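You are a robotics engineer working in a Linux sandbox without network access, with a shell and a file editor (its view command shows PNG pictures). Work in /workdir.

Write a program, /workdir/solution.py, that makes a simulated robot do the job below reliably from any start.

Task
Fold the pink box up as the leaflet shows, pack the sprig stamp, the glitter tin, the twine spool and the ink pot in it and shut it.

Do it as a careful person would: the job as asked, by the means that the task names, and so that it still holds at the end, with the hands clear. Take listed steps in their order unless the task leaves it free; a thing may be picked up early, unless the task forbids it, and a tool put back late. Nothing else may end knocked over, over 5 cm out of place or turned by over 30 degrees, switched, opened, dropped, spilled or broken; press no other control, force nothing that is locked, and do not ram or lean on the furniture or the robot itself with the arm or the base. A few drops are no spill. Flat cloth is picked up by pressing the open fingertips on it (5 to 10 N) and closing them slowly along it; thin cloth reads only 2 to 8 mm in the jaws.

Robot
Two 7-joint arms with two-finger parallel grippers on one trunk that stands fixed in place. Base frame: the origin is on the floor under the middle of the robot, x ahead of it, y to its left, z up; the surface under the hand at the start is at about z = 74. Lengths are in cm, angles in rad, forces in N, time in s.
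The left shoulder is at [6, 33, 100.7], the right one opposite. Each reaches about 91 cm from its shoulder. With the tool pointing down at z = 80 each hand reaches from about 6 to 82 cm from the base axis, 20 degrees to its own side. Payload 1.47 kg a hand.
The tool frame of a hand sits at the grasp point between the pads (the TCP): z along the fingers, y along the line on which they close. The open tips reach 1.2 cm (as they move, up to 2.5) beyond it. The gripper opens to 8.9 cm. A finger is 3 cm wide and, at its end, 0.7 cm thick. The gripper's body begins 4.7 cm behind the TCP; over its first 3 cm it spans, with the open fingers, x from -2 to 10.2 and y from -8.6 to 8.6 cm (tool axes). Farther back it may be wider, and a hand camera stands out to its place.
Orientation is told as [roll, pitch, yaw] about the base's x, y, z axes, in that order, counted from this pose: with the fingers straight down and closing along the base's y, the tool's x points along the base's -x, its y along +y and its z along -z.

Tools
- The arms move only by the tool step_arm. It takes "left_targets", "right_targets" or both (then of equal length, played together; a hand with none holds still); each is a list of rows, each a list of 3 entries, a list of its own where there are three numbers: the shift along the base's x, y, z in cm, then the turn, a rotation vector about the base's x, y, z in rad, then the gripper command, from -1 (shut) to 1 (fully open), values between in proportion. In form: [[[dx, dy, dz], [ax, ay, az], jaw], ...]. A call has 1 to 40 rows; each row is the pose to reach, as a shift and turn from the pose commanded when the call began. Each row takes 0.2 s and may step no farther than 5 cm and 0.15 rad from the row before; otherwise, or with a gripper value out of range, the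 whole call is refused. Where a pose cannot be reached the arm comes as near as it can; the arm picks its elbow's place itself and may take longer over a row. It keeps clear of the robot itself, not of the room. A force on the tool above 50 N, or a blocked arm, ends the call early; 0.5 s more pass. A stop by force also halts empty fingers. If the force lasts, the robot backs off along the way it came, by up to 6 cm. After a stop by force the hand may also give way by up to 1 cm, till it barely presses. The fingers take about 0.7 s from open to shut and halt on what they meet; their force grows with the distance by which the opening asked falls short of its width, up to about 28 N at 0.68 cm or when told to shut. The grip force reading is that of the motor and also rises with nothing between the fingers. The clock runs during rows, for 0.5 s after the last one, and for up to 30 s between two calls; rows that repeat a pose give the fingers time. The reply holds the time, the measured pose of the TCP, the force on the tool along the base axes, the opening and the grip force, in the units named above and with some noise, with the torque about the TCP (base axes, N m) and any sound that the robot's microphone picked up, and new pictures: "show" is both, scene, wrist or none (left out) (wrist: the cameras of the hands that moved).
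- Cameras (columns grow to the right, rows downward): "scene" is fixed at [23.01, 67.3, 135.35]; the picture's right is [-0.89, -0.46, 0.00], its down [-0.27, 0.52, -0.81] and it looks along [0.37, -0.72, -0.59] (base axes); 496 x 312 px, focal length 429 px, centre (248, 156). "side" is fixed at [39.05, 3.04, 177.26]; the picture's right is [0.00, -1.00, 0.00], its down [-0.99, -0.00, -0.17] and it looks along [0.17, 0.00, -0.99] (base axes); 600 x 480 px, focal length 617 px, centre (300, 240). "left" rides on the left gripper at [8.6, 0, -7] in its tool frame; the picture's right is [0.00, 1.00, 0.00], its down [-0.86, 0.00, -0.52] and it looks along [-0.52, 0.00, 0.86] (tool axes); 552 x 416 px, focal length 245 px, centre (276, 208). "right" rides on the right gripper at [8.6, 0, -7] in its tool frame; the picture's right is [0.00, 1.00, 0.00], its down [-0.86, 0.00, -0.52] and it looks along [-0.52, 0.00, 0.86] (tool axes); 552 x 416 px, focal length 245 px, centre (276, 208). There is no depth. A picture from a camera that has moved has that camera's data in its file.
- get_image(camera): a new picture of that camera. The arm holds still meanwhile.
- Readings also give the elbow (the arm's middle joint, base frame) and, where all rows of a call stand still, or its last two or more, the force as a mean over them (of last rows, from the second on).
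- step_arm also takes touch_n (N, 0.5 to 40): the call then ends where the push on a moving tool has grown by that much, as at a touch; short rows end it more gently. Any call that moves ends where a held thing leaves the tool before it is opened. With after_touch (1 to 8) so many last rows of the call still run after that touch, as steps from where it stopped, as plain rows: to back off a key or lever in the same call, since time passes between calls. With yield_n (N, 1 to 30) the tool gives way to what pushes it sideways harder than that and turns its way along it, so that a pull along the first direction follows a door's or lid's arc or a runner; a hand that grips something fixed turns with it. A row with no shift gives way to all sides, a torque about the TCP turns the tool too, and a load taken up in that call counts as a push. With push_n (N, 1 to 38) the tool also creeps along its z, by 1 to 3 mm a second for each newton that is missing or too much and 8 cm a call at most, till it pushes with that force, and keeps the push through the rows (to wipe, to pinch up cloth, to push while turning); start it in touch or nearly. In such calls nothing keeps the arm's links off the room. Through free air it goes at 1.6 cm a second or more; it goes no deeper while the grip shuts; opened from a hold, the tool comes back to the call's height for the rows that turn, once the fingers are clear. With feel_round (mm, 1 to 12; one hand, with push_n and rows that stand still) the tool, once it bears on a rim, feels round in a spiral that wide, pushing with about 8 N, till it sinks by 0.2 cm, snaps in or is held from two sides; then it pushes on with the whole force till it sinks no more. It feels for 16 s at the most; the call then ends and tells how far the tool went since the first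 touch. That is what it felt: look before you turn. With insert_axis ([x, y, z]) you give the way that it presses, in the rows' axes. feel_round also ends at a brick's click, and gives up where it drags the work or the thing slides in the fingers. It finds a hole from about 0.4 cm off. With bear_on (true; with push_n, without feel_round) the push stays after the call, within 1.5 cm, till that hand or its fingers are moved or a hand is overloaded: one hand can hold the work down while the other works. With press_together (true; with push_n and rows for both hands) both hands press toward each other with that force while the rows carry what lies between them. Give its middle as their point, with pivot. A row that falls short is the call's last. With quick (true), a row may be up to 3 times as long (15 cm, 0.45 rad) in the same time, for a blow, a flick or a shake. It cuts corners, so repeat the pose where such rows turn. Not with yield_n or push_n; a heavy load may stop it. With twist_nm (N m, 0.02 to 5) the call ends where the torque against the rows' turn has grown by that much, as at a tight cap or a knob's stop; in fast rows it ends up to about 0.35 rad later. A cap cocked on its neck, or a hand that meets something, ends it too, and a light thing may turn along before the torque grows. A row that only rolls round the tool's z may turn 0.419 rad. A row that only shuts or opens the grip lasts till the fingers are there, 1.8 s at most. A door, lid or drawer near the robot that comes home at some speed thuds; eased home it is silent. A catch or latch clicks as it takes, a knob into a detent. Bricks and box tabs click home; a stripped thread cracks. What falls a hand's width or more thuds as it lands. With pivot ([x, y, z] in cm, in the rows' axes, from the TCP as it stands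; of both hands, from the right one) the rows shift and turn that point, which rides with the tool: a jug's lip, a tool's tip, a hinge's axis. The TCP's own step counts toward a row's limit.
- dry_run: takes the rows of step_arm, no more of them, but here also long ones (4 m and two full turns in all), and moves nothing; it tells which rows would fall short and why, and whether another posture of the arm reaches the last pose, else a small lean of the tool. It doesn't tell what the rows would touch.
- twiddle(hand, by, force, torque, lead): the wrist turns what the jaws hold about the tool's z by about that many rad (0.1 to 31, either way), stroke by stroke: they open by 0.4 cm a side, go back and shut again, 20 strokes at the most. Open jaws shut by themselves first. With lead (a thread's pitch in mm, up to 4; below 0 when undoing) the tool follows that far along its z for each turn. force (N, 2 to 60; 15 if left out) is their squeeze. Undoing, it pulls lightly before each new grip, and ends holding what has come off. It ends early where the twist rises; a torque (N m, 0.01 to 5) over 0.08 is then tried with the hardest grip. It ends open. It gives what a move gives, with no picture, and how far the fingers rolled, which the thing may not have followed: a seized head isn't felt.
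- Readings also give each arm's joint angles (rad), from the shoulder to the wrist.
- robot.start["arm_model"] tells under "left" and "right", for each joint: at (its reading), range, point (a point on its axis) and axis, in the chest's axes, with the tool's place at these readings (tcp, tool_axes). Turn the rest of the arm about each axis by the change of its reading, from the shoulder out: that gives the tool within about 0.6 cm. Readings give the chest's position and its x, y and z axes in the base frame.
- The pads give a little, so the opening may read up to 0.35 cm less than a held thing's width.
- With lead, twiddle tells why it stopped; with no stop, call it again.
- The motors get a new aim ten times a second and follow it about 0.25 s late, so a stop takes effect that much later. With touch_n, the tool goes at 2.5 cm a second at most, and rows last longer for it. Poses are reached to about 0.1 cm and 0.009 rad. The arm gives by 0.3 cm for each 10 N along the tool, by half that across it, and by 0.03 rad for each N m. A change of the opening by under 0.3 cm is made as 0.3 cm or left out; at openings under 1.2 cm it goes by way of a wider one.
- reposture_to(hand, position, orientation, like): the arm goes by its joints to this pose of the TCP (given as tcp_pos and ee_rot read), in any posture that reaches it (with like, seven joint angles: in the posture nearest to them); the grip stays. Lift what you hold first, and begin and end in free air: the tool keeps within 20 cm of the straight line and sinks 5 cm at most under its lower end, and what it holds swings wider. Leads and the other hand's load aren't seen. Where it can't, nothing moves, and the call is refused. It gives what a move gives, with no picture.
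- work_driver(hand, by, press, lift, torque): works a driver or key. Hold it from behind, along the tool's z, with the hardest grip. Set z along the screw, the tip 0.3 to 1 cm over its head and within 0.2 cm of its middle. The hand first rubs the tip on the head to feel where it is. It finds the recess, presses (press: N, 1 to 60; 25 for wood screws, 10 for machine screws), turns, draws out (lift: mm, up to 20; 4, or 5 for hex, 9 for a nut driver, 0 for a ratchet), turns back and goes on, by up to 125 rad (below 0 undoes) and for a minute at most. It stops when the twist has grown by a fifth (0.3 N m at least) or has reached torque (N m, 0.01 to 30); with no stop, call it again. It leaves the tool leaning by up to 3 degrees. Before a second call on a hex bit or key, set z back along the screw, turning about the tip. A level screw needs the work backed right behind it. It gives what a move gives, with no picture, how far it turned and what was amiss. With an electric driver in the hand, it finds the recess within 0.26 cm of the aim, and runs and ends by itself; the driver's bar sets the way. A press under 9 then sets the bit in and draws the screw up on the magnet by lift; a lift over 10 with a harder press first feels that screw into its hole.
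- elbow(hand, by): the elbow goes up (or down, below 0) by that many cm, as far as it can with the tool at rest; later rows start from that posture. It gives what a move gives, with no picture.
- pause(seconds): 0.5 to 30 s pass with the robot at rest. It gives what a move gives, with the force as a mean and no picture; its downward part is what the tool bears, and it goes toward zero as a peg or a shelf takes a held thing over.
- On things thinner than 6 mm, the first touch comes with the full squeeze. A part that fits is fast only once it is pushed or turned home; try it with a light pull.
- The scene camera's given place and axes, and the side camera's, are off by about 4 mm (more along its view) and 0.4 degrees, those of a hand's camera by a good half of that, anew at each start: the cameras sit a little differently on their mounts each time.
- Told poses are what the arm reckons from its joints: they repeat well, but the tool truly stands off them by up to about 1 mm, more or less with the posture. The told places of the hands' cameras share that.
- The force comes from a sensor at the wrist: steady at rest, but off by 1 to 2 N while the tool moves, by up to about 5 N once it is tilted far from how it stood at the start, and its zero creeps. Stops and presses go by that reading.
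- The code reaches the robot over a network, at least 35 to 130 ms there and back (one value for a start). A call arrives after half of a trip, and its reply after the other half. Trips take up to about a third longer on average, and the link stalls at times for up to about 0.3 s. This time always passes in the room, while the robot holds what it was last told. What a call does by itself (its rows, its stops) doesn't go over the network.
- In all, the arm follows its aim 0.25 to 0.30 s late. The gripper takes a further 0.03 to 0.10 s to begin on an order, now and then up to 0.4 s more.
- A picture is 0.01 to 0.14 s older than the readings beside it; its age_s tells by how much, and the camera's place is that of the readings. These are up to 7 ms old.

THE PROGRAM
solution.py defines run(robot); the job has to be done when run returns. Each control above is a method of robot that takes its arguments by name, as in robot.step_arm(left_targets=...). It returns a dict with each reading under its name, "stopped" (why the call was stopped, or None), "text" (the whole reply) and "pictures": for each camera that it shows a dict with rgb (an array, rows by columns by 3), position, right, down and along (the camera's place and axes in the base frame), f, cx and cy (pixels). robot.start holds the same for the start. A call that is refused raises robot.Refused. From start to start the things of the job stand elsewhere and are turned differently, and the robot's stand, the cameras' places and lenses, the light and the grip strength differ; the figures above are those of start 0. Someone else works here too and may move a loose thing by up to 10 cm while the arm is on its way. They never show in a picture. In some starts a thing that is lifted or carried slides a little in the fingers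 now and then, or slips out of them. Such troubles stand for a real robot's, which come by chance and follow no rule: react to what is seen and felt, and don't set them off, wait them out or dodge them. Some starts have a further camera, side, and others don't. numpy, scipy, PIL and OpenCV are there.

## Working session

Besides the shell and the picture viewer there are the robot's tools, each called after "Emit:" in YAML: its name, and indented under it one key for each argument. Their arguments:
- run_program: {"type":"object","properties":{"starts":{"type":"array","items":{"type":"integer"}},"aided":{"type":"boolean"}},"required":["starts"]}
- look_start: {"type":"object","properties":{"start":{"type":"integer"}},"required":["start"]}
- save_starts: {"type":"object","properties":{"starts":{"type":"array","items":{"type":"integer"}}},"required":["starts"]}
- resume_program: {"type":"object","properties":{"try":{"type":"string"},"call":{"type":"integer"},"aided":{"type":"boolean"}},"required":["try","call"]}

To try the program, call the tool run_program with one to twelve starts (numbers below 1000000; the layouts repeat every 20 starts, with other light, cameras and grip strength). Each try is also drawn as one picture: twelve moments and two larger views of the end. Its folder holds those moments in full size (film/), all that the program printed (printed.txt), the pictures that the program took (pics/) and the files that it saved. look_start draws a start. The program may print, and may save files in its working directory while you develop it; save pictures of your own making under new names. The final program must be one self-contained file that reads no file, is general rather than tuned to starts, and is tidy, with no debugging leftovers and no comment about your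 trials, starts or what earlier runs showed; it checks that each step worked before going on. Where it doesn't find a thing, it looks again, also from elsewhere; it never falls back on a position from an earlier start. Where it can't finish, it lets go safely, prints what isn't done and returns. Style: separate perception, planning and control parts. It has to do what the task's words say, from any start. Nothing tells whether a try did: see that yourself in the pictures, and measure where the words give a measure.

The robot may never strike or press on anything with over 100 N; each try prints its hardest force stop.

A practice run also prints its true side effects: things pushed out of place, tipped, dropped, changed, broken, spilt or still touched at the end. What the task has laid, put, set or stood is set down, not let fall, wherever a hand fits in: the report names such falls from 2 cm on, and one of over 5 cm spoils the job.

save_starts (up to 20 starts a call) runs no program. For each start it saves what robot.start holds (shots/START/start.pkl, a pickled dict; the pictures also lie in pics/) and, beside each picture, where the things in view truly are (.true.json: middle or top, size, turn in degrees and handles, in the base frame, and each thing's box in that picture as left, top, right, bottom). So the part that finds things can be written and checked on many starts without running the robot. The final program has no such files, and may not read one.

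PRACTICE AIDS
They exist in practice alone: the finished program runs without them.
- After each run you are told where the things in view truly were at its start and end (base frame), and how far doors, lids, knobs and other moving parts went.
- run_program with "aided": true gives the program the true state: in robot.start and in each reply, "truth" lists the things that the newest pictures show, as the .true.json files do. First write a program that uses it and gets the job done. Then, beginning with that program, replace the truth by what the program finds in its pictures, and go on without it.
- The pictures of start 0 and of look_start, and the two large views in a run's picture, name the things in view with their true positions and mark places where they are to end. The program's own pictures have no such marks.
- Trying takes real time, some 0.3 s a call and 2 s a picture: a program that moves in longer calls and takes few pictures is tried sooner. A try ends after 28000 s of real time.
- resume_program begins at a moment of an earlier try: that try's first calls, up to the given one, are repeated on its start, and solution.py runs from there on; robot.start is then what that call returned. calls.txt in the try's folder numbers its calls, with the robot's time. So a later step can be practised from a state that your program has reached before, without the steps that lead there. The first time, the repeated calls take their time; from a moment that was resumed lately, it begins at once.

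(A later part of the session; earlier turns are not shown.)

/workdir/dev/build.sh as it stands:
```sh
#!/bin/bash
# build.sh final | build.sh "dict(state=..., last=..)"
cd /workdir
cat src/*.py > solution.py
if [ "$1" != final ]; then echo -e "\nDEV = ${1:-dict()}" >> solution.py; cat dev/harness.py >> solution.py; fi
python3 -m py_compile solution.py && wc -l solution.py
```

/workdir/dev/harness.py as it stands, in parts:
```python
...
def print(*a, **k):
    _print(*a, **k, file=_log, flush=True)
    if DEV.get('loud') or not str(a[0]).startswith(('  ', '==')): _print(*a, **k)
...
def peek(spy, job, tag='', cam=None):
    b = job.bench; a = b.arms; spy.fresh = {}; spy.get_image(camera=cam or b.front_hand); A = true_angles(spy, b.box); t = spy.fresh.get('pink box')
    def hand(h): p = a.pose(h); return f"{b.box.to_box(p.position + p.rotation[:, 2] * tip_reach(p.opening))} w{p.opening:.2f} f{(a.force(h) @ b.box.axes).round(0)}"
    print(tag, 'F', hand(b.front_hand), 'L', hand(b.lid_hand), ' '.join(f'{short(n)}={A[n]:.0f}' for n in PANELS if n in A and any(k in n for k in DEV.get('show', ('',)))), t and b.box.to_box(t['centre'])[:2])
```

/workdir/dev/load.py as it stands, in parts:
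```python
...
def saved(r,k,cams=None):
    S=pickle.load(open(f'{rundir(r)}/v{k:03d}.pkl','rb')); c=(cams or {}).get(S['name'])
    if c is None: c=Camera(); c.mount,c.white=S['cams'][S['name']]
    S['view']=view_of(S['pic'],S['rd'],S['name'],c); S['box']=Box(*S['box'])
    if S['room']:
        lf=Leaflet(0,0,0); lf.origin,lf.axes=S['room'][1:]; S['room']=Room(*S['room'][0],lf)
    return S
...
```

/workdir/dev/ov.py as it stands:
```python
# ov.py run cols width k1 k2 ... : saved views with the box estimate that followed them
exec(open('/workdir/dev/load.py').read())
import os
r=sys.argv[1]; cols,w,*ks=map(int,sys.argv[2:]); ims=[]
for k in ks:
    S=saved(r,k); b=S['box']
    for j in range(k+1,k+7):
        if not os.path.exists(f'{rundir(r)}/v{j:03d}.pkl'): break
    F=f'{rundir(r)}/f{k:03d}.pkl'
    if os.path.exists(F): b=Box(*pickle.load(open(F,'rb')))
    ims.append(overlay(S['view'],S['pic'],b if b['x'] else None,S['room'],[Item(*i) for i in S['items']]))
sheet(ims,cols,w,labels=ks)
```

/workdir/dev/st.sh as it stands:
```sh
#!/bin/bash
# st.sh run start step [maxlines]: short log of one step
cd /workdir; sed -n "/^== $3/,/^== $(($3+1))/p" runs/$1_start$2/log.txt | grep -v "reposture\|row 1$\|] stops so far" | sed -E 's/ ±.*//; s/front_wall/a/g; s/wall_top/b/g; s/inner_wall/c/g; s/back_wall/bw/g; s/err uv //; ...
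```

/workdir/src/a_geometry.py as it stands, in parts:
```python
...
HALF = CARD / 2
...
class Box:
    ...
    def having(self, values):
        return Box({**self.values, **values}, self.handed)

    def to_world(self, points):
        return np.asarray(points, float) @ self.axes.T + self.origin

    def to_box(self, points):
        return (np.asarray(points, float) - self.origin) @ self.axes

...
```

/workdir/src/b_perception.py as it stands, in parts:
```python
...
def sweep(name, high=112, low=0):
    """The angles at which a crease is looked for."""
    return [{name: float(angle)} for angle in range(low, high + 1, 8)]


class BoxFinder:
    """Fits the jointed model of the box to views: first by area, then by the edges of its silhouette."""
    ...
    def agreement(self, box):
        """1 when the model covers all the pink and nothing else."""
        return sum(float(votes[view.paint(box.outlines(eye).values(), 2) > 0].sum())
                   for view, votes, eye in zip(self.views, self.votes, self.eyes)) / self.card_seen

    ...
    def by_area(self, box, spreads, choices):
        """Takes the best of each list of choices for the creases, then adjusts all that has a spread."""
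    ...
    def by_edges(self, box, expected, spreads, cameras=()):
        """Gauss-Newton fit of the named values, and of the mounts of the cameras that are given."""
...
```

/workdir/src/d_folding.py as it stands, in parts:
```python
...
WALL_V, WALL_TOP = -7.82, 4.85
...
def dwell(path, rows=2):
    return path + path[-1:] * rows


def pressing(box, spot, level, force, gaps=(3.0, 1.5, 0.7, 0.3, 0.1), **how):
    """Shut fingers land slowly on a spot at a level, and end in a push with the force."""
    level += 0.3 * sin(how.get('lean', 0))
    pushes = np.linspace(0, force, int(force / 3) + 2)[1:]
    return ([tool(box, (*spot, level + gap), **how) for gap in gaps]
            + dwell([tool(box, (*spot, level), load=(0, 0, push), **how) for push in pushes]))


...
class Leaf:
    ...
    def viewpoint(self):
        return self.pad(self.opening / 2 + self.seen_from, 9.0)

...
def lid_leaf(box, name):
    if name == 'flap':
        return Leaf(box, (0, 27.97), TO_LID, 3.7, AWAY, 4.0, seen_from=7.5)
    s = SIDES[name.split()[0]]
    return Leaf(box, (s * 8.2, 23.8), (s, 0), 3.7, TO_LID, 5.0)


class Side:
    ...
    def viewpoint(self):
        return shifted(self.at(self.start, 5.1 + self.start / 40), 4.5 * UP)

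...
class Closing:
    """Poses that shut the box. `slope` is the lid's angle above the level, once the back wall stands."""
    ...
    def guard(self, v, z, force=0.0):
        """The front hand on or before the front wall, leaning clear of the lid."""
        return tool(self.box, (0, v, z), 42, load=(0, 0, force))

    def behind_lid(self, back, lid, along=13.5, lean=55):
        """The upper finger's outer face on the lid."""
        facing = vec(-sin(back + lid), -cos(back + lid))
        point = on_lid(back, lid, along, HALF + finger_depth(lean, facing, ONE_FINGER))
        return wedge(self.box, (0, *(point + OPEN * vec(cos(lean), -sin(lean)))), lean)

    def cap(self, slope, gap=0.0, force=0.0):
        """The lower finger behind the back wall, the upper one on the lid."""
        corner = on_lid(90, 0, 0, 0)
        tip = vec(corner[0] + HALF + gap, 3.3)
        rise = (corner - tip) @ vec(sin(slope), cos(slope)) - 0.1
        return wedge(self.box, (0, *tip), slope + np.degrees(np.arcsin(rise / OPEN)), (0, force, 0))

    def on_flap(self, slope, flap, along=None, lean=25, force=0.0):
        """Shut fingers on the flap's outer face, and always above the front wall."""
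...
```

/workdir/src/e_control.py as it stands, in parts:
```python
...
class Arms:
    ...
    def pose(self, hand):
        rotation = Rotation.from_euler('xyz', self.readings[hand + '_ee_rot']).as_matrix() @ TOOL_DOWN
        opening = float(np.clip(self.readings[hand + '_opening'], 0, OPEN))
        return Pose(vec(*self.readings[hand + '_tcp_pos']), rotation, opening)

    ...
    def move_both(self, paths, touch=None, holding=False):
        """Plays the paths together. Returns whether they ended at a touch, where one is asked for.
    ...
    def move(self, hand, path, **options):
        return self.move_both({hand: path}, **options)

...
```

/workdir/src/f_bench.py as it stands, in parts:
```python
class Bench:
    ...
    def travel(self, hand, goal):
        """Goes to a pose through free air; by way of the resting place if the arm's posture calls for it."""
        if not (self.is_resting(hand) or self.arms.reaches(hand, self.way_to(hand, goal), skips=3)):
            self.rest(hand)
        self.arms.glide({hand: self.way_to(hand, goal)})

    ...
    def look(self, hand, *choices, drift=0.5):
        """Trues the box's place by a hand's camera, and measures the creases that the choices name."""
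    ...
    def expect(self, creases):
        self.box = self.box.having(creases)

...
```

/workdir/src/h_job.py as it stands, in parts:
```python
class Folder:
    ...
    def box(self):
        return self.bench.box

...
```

```bash
cd /workdir
echo "--2"; dev/st.sh 065 2 3 22 | grep -i flap; dev/st.sh 065 2 6 22; echo "--4";  dev/st.sh 065 4 3 30 | grep flap; dev/st.sh 065 4 6 20; echo "--6"; dev/st.sh 065 6 6 20; echo "--15"; dev/st.sh 065 15 3 24;  dev/st.sh 065 15 5 16
```

```text
--2
 survey v46 box [43.1 7.1] 272.4 [ 0.14 -0.12] yaw -0.6 bw=-0/? flap=1/0 Fwing=-1/? Nwing=-12/0
v57 c306 L ag 0.98 [-0.04 0.46] yaw 0.2 base=3/? bw=0/9 flap=32/28
v58 c311 L ag 0.98 [0.07 0.51] yaw -0.1 base=3/? bw=0/9 flap=34/28
v59 c316 L ag 0.98 [0.1 0.47] yaw -0.1 base=2/? bw=0/9 flap=33/28
v60 c321 L ag 0.98 [0.12 0.52] yaw -0.2 base=-5/? bw=0/9 flap=33/27
== 6 (call 454, t 949)
 survey v95 box [45.5 7.1] 268.5 [ 0.11 -0.14] yaw -0.5 bw=40/? lid=4/0 flap=28/28
v96 c458 F ag 0.98 [-0.35 0.21] yaw -0.3 bw=39/43 lid=5/?
v97 c466 F ag 0.98 [0.06 0.23] yaw -0.6 lid=70/69 flap=16/21
v98 FAILED the box is not where it was [-0.05 3.53] yaw 0.4 lid=83/78 flap=90/23
!!: the box is not where it was
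== 6 (call 473, t 993)
 survey v100 box [45.5 8. ] 268.5 [-0.03 3.01] yaw 0.5 bw=89/? lid=15/49 flap=69/23
 survey v102 box [45.5 8.3] 268.5 [-0.05 2.74] yaw 0.5 bw=84/? lid=20/49 flap=22/23
v103 FAILED the box is not where it was [-0.05 2.74] yaw 0.5 bw=84/? lid=20/49
!!: the box is not where it was
== 6 (call 482, t 1009)
 survey v105 box [45.5 8.2] 268.4 [-0.02 2.76] yaw 0.4 bw=85/? lid=20/49 flap=22/23
 survey v107 box [45.5 8.2] 268.5 [-0.04 2.83] yaw 0.5 bw=85/? lid=20/49 flap=22/23
v108 FAILED the box is not where it was [-0.04 2.83] yaw 0.5 bw=85/? lid=20/49
!!: the box is not where it was
== 6 (call 491, t 1025)
 survey v110 box [45.6 11.2] 268.2 [-0.03 -0.17] yaw 0.2 bw=48/? lid=52/49 flap=25/23
 survey v112 box [45.6 11.2] 268.2 [ 0.01 -0.2 ] yaw 0.2 bw=45/? lid=55/49 flap=26/23
v113 c497 F ag 0.98 [-0. -0.2] yaw -0.6 lid=55/49
 survey v115 box [45.1 7.1] 269.9 [ 0.05 -0.18] yaw -0.1 bw=44/? lid=55/48 flap=24/23
v116 c506 F ag 0.98 [0.01 0.19] yaw -0.6 bw=53/? lid=47/48
--4
 survey v52 box [48.1 5.6] 271.9 [0.13 0. ] yaw -0.1 bw=-0/? flap=5/0 Fwing=-2/? Nwing=-10/0
v63 c353 L ag 0.98 [0.2 0.33] yaw -0.2 base=8/? bw=0/8 flap=32/28
v64 c358 L ag 0.98 [0.21 0.33] yaw -0.3 base=-0/? bw=0/8 flap=44/41
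== 6 (call 481, t 948)
 survey v99 box [50.4 5.8] 269.0 [0.14 0.02] yaw -1.0 bw=43/? lid=1/0 flap=44/41
v100 c485 F ag 0.99 [0.07 0.19] yaw -0.6 bw=44/43 lid=-0/?
v101 c493 F ag 0.98 [0.05 0.2 ] yaw -1.0 lid=71/70 flap=38/31
v102 FAILED the box is not where it was [0.1 3.29] yaw 0.0 lid=83/79 flap=90/35
!!: the box is not where it was
== 6 (call 500, t 992)
 survey v104 box [50.5 9.6] 268.2 [ 0.02 -0.01] yaw -0.8 bw=47/? lid=55/48 flap=82/35
 survey v106 box [50.5 9.6] 268.3 [ 0.01 -0.03] yaw -0.7 bw=46/? lid=56/48 flap=88/35
v107 c506 F ag 0.99 [-0.07 -0.16] yaw -0.9 lid=56/48 flap=88/35
 survey v109 box [50.5 5.6] 269.1 [ 0.08 -0. ] yaw -0.9 bw=51/? lid=48/48 flap=28/35
v110 c515 F ag 0.98 [0.06 0.09] yaw -0.7 bw=48/? lid=53/48 flap=28/35
 [518] stopped in row 4 (right hand): the force on the tool passed its limit at 50 N (the readings are from after the stop)
!!: stopped in row 4 (right hand): the force on the tool passed its limit at 50 N (the readings are from after the stop)
== 6 (call 522, t 1038)
 survey v112 box [50.4 5.9] 268.9 [0.09 0.04] yaw -1.1 bw=49/? lid=49/48 flap=35/35
 survey v114 box [50.4 5.9] 269.0 [0.09 0.03] yaw -1.0 bw=49/? lid=49/48 flap=36/35
v115 c528 F ag 0.99 [0.09 0.16] yaw -1.0 bw=52/? lid=47/48
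v116 FAILED the box is not where it was [-0.18 7.86] yaw 1.0 bw=90/66 lid=71/60 flap=36/33
!!: the box is not where it was
--6
== 6 (call 467, t 919)
 survey v93 box [45.8 7.4] 270.8 [ 0. -0.08] yaw 0.8 bw=42/? lid=-0/0 flap=29/44 Nwing=104/97
v94 c471 F ag 0.98 [-0.09 -0.09] yaw -0.2 bw=47/43 lid=-6/?
v95 c479 F ag 0.98 [-0.13 -0.11] yaw -0.6 lid=73/72 flap=29/34 Nwing=104/97
v96 c482 F ag 0.98 [-0.11 -0.21] yaw -0.8 lid=83/83 flap=106/91 Nwing=104/96
 survey v98 box [46. 8.6] 270.5 [ 0.07 -0.03] yaw 0.5 bw=87/? lid=93/95 flap=66/85 Nwing=104/96
v99 c495 F ag 0.98 [ 0.01 -0.03] yaw 0.5 bw=87/87 lid=84/95 flap=85/85 Nwing=104/96
!!: the lid has not stayed shut
== 6 (call 498, t 990)
 survey v101 box [45.9 8.6] 270.4 [ 0.03 -0.03] yaw 0.4 bw=86/? lid=96/95 flap=85/85 Nwing=104/96
v102 c502 F ag 0.98 [-0.01 -0.05] yaw 0.5 bw=87/87 lid=95/95 flap=85/85 Nwing=104/96
The box is folded, packed and shut.
end call 504 t 996 views 102
--15
== 3 (call 260, t 538)
 survey v50 box [44.1 -6.5] 88.0 [0.28 0.19] yaw 1.0 bw=-0/? flap=11/0 Fwing=2/? Nwing=-5/0
v51 c268 F ag 0.98 [-0.42 0.13] yaw 0.5 
 survey v53 box [44.1 -6.4] 88.5 [0.2 0.17] yaw 0.5 bw=8/? flap=11/0
v54 c280 L ag 0.99 [0.19 0.05] yaw 0.2 bw=10/9 flap=11/0
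v55 c291 L ag 0.99 [ 0.02 -0.11] yaw 0.3 base=2/? bw=0/9 flap=11/0 Fwing=33/32
v56 c297 L ag 0.99 [ 0. -0.12] yaw 0.3 base=2/? bw=0/9 flap=11/0 Fwing=92/92
v57 c303 L ag 0.99 [-0.11 0.44] yaw -0.2 bw=11/9 flap=11/0
v58 c310 L ag 0.99 [-0.25 0.02] yaw 0.8 base=5/? bw=0/8 flap=11/0 Nwing=34/22
v59 c316 L ag 0.99 [-0.19 0.07] yaw 1.0 base=-8/? bw=0/8 flap=11/0 Nwing=33/23
v60 c322 L ag 0.99 [-0.19 0.07] yaw 0.9 base=-9/? bw=0/8 flap=11/0 Nwing=33/23
v61 c328 L ag 0.99 [-0.18 0.09] yaw 0.9 base=-11/? bw=0/8 flap=11/0 Nwing=30/23
!!: the near wing does not come up
== 3 (call 334, t 736)
 survey v63 box [44.7 -6.7] 89.1 [0.27 0.23] yaw 1.1 bw=8/? flap=-1/0 Fwing=95/92 Nwing=13/23
v64 c338 F ag 0.98 [-0.38 0.18] yaw 1.0 
 survey v66 box [44. -6.8] 90.6 [0.29 0.22] yaw 0.6 bw=9/? flap=-4/0 Fwing=94/92 Nwing=12/23
v67 c349 L ag 0.99 [-0. -0.24] yaw 0.5 base=9/? bw=0/8 Fwing=92/92 Nwing=12/23
v68 c355 L ag 0.99 [-0.08 0.17] yaw 0.3 bw=9/9 Nwing=12/23
v69 c362 L ag 0.99 [-0.12 -0.09] yaw 0.5 base=7/? bw=0/8 Nwing=29/27
v70 c368 L ag 0.99 [-0.13 -0.07] yaw 0.6 base=7/? bw=0/8 Nwing=95/92
v71 c374 L ag 0.98 [-0.01 0.06] yaw 0.3 bw=9/9
v72 c381 L ag 0.98 [0.11 0.37] yaw 0.5 base=1/? bw=0/9 flap=35/29
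v73 c386 L ag 0.98 [0.08 0.46] yaw 0.5 base=0/? bw=0/9 flap=33/27
== 5 (call 426, t 938)
 survey v85 box [45.7 -6.8] 91.0 [0.26 0.11] yaw 1.0 bw=45/? spo[ 40. -35.]e0.3/0.95 tin[65. 24.]e0.3/0.86 sta[ 74. -35.]e0.7/0.82 pot[33. 37.]e0.1/0.
 pick v86 right twine spool [ 40.49 -34.72] yaw 327 tilt 0 w 3.31 [0.19 0.08]
v87 c436 L ag 0.99 [ 0.34 -0.02] yaw 1.3 bw=44/?
v88 c438 L ag 0.99 [ 0.34 -0.02] yaw 1.2 
 survey v90 box [45.6 -6.7] 90.9 [0.25 0.15] yaw 0.9 bw=44/? spo[ 43. -10.]e0.5/0.95 tin[66. 24.]e0.4/0.86 sta[ 74. -35.]e0.8/0.83 pot[34. 37.]e0.2/0.
 pick v91 left glitter tin [65.42 24. ] yaw 52 tilt 0 w 4.28 [-0.08 -0. ]
v92 c455 F ag 0.96 [-0.12 0.14] yaw 0.3 bw=43/43
v93 FAILED the box is not where it was [-4.55 13.47] yaw -49.7 bw=43/54
!!: the box is not where it was
== 5 (call 464, t 992)
 survey v95 box [ 50.2 -19.8] 139.4 [0.27 0.07] yaw 0.4 bw=42/43 spo[ 49. -23.]e0.4/0.91 tin[30. -7.]e0.4/0.90 sta[ 74. -35.]e0.8/0.81 pot[33. 37.]e0.
!!: no grasp reaches the glitter tin
== 5 (call 467, t 996)
 survey v97 box [ 50.3 -19.9] 139.2 [0.26 0.03] yaw 0.2 bw=41/43 spo[ 49. -23.]e0.4/0.92 tin[30. -7.]e0.3/0.89 sta[ 74. -35.]e0.6/0.81 pot[34. 37.]e0.
!!: no grasp reaches the glitter tin
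```

```bash
cd /workdir; cat > dev/x.py <<'E'
front, back = F, L
plan = Closing(bench.box)
arms.move(front, pressing(bench.box, (0, -7.2), WALL_TOP + HALF, 26, lean=42))
bench.travel(back, plan.behind_lid(30, 0, 22))
path = [plan.behind_lid(angle, 0) for angle in range(30, 91, 5)]
arms.move(back, path); peek(spy, job, 'bw90', 'scene')
arms.move(back, dwell([plan.behind_lid(90, angle) for angle in range(5, 31, 5)])); peek(spy, job, 'lid30', 'scene')
arms.move(back, dwell([plan.cap(48, 1.4), plan.cap(43, 0.8)])); peek(spy, job, 'cap43', 'scene')
held = arms.pose(front)._replace(opening=0.0)
arms.move(front, [held] + [plan.guard(v, z) for v, z in ((-7.2, 5.4), (-7.2, 5.7), (-8.6, 5.6), (-9.3, 4.2), (-9.3, 2.7))]); peek(spy, job, 'guard', 'scene')
for s in (35, 30, 25, 19):
    arms.move(back, dwell([plan.cap(s)])); peek(spy, job, f'cap{s}', 'scene')
arms.move(front, dwell([plan.guard(v, 2.7) for v in (-9.0, -8.7, -8.5)])); peek(spy, job, 'seat', 'scene')
arms.move(front, [plan.guard(-11, 2.7), plan.on_flap(19, 35, 8), plan.on_flap(19, 0, 6)]); peek(spy, job, 'up', 'scene')
bench.expect({'back wall': 90.0, 'lid': 71.0})
bench.look(front, sweep('lid', 88, 48), sweep('flap'), drift=0.1)
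plan = Closing(bench.box)
for flap in (15, 30, 38, 45, 60, 76, 90, 98):
    force = np.interp(flap, (45, 100), (0, 8))
    arms.move_both({front: [plan.on_flap(19, flap, force=force)] * 2, back: [plan.cap(19, force=0.8 * force)] * 2}); peek(spy, job, f'flap{flap}', 'scene')
E
dev/build.sh "dict(state='/workdir/runs/065_start4/v100.pkl', snippet='/workdir/dev/x.py', loud=True, show=('flap','lid','back wall'))"
```

```text
2178 solution.py
```

Emit:
resume_program:
  try: "065_start4"
  call: 485
  aided: true

```text
start 4: the program ran to its end; ended at 990 s after 39 calls; force stops 0; side effects: kit box back is still touched; kit box lid is still touched; picture: runs/066_start4/film.png
truly, at the start (base frame, cm): pink box middle [46.2, 12.5, 74.1], turned 180.0 degrees; sprig stamp middle [50.7, -25.9, 75.1], turned -114.0 degrees; pink box inside top [46.2, 12.3, 74.3], turned 180.0 degrees; glitter tin middle [54.2, 34.6, 75.0], turned 50.0 degrees; twine spool middle [60.2, -28.7, 75.0], turned -69.0 degrees; ink pot middle [51.9, 42.0, 75.0], turned 142.0 degrees; pink box inner wall middle [46.3, 28.0, 74.1], turned to 0.0 degrees (shut 90.0, open 0.0); pink box wall top middle [46.3, 25.5, 74.1], turned to -0.0 degrees (shut 90.0, open 0.0); pink box front wall middle [46.3, 22.9, 74.1], turned to -0.0 degrees (shut 90.0, open 0.0); pink box right lid wing middle [36.1, -8.1, 74.1], turned to 0.0 degrees (shut 90.0, open 0.0); pink box lid middle [46.1, -7.8, 74.1], turned to 0.0 degrees (shut 90.0, open 0.0); pink box right front ear middle [35.4, 23.2, 74.1], turned to -0.0 degrees (shut 90.0, open 0.0); pink box left front ear middle [57.2, 23.1, 74.1], turned to -0.0 degrees (shut 90.0, open 0.0); pink box lid flap middle [46.0,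 -17.3, 74.1], turned to 0.0 degrees (shut 90.0, open 0.0); pink box right back ear middle [35.2, 2.2, 74.1], turned to 0.0 degrees (shut 90.0, open 0.0); pink box back wall middle [46.1, 2.1, 74.1], turned to -0.0 degrees (shut 90.0, open 0.0)
truly, at the end (base frame, cm): pink box middle [50.5, 6.5, 74.1], turned 179.0 degrees; pink box inside top [50.5, 6.4, 74.3], turned 179.0 degrees; glitter tin middle [46.9, 3.4, 75.3], turned 61.0 degrees; ink pot middle [54.6, 9.2, 75.4], turned -171.0 degrees; pink box lid flap middle [50.8, 15.1, 79.4], turned to 41.4 degrees (shut 90.0, open 0.0); pink box wall top middle [50.7, 14.4, 78.7], turned to 85.9 degrees (shut 90.0, open 0.0); pink box lid middle [50.5, 6.0, 79.5], turned to 82.9 degrees (shut 90.0, open 0.0); pink box back wall middle [50.3, -1.6, 76.4], turned to 90.5 degrees (shut 90.0, open 0.0); pink box inner wall middle [50.7, 14.0, 76.5], turned to 93.1 degrees (shut 90.0, open 0.0); pink box front wall middle [50.7, 14.7, 76.4], turned to 89.4 degrees (shut 90.0, open 0.0); pink box right back ear middle [44.2, -1.1, 76.4], turned to 90.0 degrees (shut 90.0, open 0.0); pink box left back ear middle [56.5, -1.4, 76.4], turned to 90.0 degrees (shut 90.0, open 0.0); pink box right front ear middle [44.9, 14.5, 76.5], turned to 89.6 degrees (shut 90.0, open 0.0); pink box left front ear middle [56.6, 14.2, 76.5], turned to 89.6 degrees (shut 90.0, open 0.0); pink box right lid wing middle [42.4, 6.7, 77.8], turned to 92.9 degrees (shut 90.0, open 0.0); pink box left lid wing middle [58.7, 6.3, 77.8], turned to 91.9 degrees (shut 90.0, open 0.0)
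truly, parts that move: pink box inner wall turns from 90 (shut) to 0 (open) degrees: 0 at the start, -1.4 to 111.9 on the way, 93.1 at the end; pink box wall top turns from 90 (shut) to 0 (open) degrees: -0 at the start, -0 to 94 on the way, 85.9 at the end; pink box front wall turns from 90 (shut) to 0 (open) degrees: -0 at the start, -0 to 90.5 on the way, 89.4 at the end; pink box right lid wing turns from 90 (shut) to 0 (open) degrees: 0 at the start, 0 to 155.5 on the way, 92.9 at the end; pink box lid turns from 90 (shut) to 0 (open) degrees: 0 at the start, -0.9 to 82.9 on the way, 82.9 at the end; pink box right front ear turns from 90 (shut) to 0 (open) degrees: -0 at the start, -0 to 149.7 on the way, 89.6 at the end; pink box left front ear turns from 90 (shut) to 0 (open) degrees: -0 at the start, -0 to 149.8 on the way, 89.6 at the end; pink box lid flap turns from 90 (shut) to 0 (open) degrees: 0 at the start, 0 to 83.3 on the way, 41.4 at the end
bw90 F [-0.03 -7.13  4.92] w0.00 f[ 3.  1. 22.] L [-0.02 11.3  14.49] w8.89 f[-1.  1. -1.] lid=5 flap=41 [-0.07 -0.19]
lid30 F [-0.03 -7.15  4.9 ] w0.00 f[ 3. -0. 22.] L [-0.04  4.18 12.81] w8.89 f[-1.  1. -1.] back_wall=91 lid=28 flap=41 [-0.07 -0.19]
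cap43 F [-0.04 -7.15  4.91] w0.00 f[ 2. -0. 22.] L [-0.03  5.98  6.48] w8.89 f[-0.  2. -0.] back_wall=91 lid=46 flap=41 [-0.07 -0.19]
guard F [ 0.02 -9.28  2.73] w0.00 f[ 1. -2.  0.] L [0.   5.97 6.46] w8.89 f[-0.  1.  1.] back_wall=91 lid=45 [-0.08 -0.49]
cap35 F [ 0.01 -9.33  2.73] w0.00 f[ 1. -4.  1.] L [-0.02  5.02  6.18] w8.89 f[-0.  2. -0.] back_wall=91 lid=53 [-0.08 -0.59]
cap30 F [ 0.01 -9.3   2.74] w0.00 f[ 2. -3.  0.] L [0.04 4.81 5.98] w8.89 f[-1.  2. -0.] back_wall=91 lid=58 flap=41 [ 0.02 -0.49]
cap25 F [ 0.02 -9.31  2.74] w0.00 f[ 2. -3.  0.] L [0.06 4.55 5.79] w8.89 f[-1.  2.  2.] back_wall=90 lid=63 flap=40 [ 0.02 -0.49]
cap19 F [ 0.05 -9.42  2.72] w0.00 f[ 2. -4. -0.] L [0.08 4.28 5.66] w8.89 f[-2.  2.  5.] back_wall=85 lid=72 flap=22 [ 0.02 -0.49]
seat F [ 0.15 -8.98  2.72] w0.00 f[ 2. -9.  0.] L [0.22 4.52 5.68] w8.89 f[-2.  5.  6.] back_wall=84 lid=73 flap=22 [ 0.13 -0.19]
up F [ -0.07 -12.44  11.37] w0.00 f[ 1. -1.  0.] L [0.05 4.34 5.33] w8.89 f[-0.  0.  0.] back_wall=90 lid=70 flap=31 [ 0.12 -0.69]
  look v1 c508 F ag 0.99 sd 0.04 err uv [0.1  0.16] yaw -0.2 lid=71/70 flap=44/31 ±0 ±10
flap15 F [ -0.   -10.22   9.72] w0.00 f[ 1. -1.  0.] L [-0.03  4.34  5.28] w8.89 f[-1.  1. -0.] back_wall=90 lid=70 flap=31 [ 0.09 -0.66]
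flap30 F [ -0.   -10.23   8.84] w0.00 f[ 1. -1.  0.] L [-0.03  4.34  5.28] w8.89 f[-0.  1. -0.] back_wall=90 lid=70 flap=36 [ 0.09 -0.66]
flap38 F [ -0.01 -10.15   8.41] w0.00 f[ 1. -2.  1.] L [-0.04  4.33  5.25] w8.89 f[-0.  1. -1.] back_wall=90 lid=71 flap=42 [ 0.09 -0.66]
flap45 F [ 0.02 -9.98  7.94] w0.00 f[ 1. -2.  1.] L [-0.03  4.34  5.25] w8.89 f[-0.  0. -1.] back_wall=90 lid=72 flap=44 [ 0.09 -0.56]
flap60 F [-0.04 -9.21  7.31] w0.00 f[ 1. -2.  1.] L [-0.05  4.29  5.26] w8.89 f[ 0.  2. -1.] back_wall=90 lid=74 flap=49 [0.01 0.04]
flap76 F [-0.07 -8.34  6.9 ] w0.00 f[ 1. -3.  1.] L [-0.09  4.08  5.32] w8.89 f[-0.  2. -2.] back_wall=90 lid=78 flap=46 [-0.1  -0.16]
flap90 F [-0.04 -7.37  6.69] w0.00 f[ 1. -2.  1.] L [-0.13  3.95  5.36] w8.89 f[-0.  1. -2.] back_wall=90 lid=82 flap=42 [-0.1  -0.26]
flap98 F [-0.1  -6.86  6.73] w0.00 f[ 1. -1.  1.] L [-0.1   3.88  5.34] w8.89 f[-0.  1. -1.] back_wall=90 lid=83 flap=41 [-0.1  -0.36]
```

```bash
cd /workdir
cat > dev/t1.py <<'E'
exec(open('/workdir/dev/load.py').read())
import re
def err(S,b):
    t=S['truth'].get('pink box'); return -b.to_box(t['centre'])[:2] if t else np.zeros(2)*np.nan
rows=[]
for s in (2,4,15,3,7,6):
    for line in open(f'/workdir/runs/065_start{s}/log.txt'):
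        m=re.match(r'  look v(\d+) .* L .* base=.*?(flap|Fwing|Nwing)=\S+ .*±\d+ ±\d+',line)
        if not m: continue
        k=int(m.group(1)); S=saved(f'65:{s}',k); box=S['box']
        name=max(('flap','far wing','near wing'),key=lambda n: -np.linalg.norm(lid_leaf(box,n).viewpoint().position-S['aim'][S['name']][0]))
        tr=[t['now'] for n,t in S['truth'].items() if 'now' in t and (('flap' in n) if name=='flap' else ('wing' in n and (box.to_box(t['pivot'])[0]>0)==(name=='far wing')))]
        f=BoxFinder([S['view']],S['room']); out=[]
        for drift,free in ((.5,True),(.5,False)):
            b=box if free else box.having({'base':8.5})
            ch=[sweep(name)]+([sweep('base',24)] if free else []); cr=[n for o in ch for n in o[0]]
            sp={'x':drift,'y':drift,'yaw':3*drift,**dict.fromkeys(cr,10.)}
            r=f.by_area(b,sp,ch); fit=f.by_edges(r,b.having({n:r[n] for n in cr}),sp)
            out+=[*err(S,fit.box),fit.box[name]-tr[0]]
        rows.append((name,out))
for n in ('far wing','near wing','flap'):
    A=np.array([o for m,o in rows if m==n]); print(n,len(A),'mean',np.nanmean(A,0),'sd',np.nanstd(A,0))
print('--survey')
for s,k in ((2,100),(2,105),(4,104)):
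    c={}; Ss=[saved(f'65:{s}',j) for j in (k-1,k)]; S=Ss[0]; f=BoxFinder([x['view'] for x in Ss],S['room'])
    st=[{'back wall':float(b),'lid':float(l)} for b in range(32,97,8) for l in range(0,97,8)]
    sp={'x':2.,'y':2.,'yaw':6.,'back wall':12.,'lid':12.,'flap':12.}
    t=time.time(); b=f.by_area(S['box'],sp,[st,sweep('flap')]); print(s,k,round(f.agreement(b),3),[round(b[n]) for n in sp],err(Ss[1],b),round(time.time()-t,1))
    for dv in (-3,3):
        x,y,_=S['box'].to_world((0,dv,0)); b=f.by_area(S['box'].having({'x':x,'y':y}),sp,[st,sweep('flap')]); print('   ',dv,round(f.agreement(b),3),[round(b[n]) for n in sp],err(Ss[1],b))
E
python3 dev/t1.py; python3 dev/ov.py 65:6 2 552 99 102
```

```text
far wing 13 mean [ 0.02 -0.04  0.06  0.02 -0.04  0.04] sd [0.06 0.09 2.49 0.06 0.09 2.5 ]
near wing 16 mean [-0.14  0.02  3.94 -0.13  0.02  3.75] sd [0.08 0.07 4.18 0.07 0.07 4.13]
flap 16 mean [0.01 0.33 4.59 0.   0.33 4.55] sd [0.22 0.17 1.65 0.22 0.17 1.65]
--survey
2 100 0.886 [45, 8, 267, 94, 8, 68] [-0.01  2.53] 0.5
    -3 0.951 [46, 11, 268, 48, 56, 12] [-0.06  0.03]
    3 0.885 [46, 8, 268, 84, 20, 90] [0.34 2.52]
2 105 0.888 [45, 8, 268, 88, 16, 22] [-0.05  2.74] 0.4
    -3 0.95 [46, 11, 267, 40, 64, 6] [-0.05 -0.26]
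    3 0.821 [45, 7, 271, 96, 16, -12] [-0.3   3.73]
4 104 0.951 [51, 9, 269, 56, 48, 76] [0.06 0.79] 0.5
    -3 0.956 [51, 9, 269, 48, 54, 96] [0.1  0.29]
    3 0.922 [50, 8, 268, 80, 24, 90] [0.08 1.79]
```

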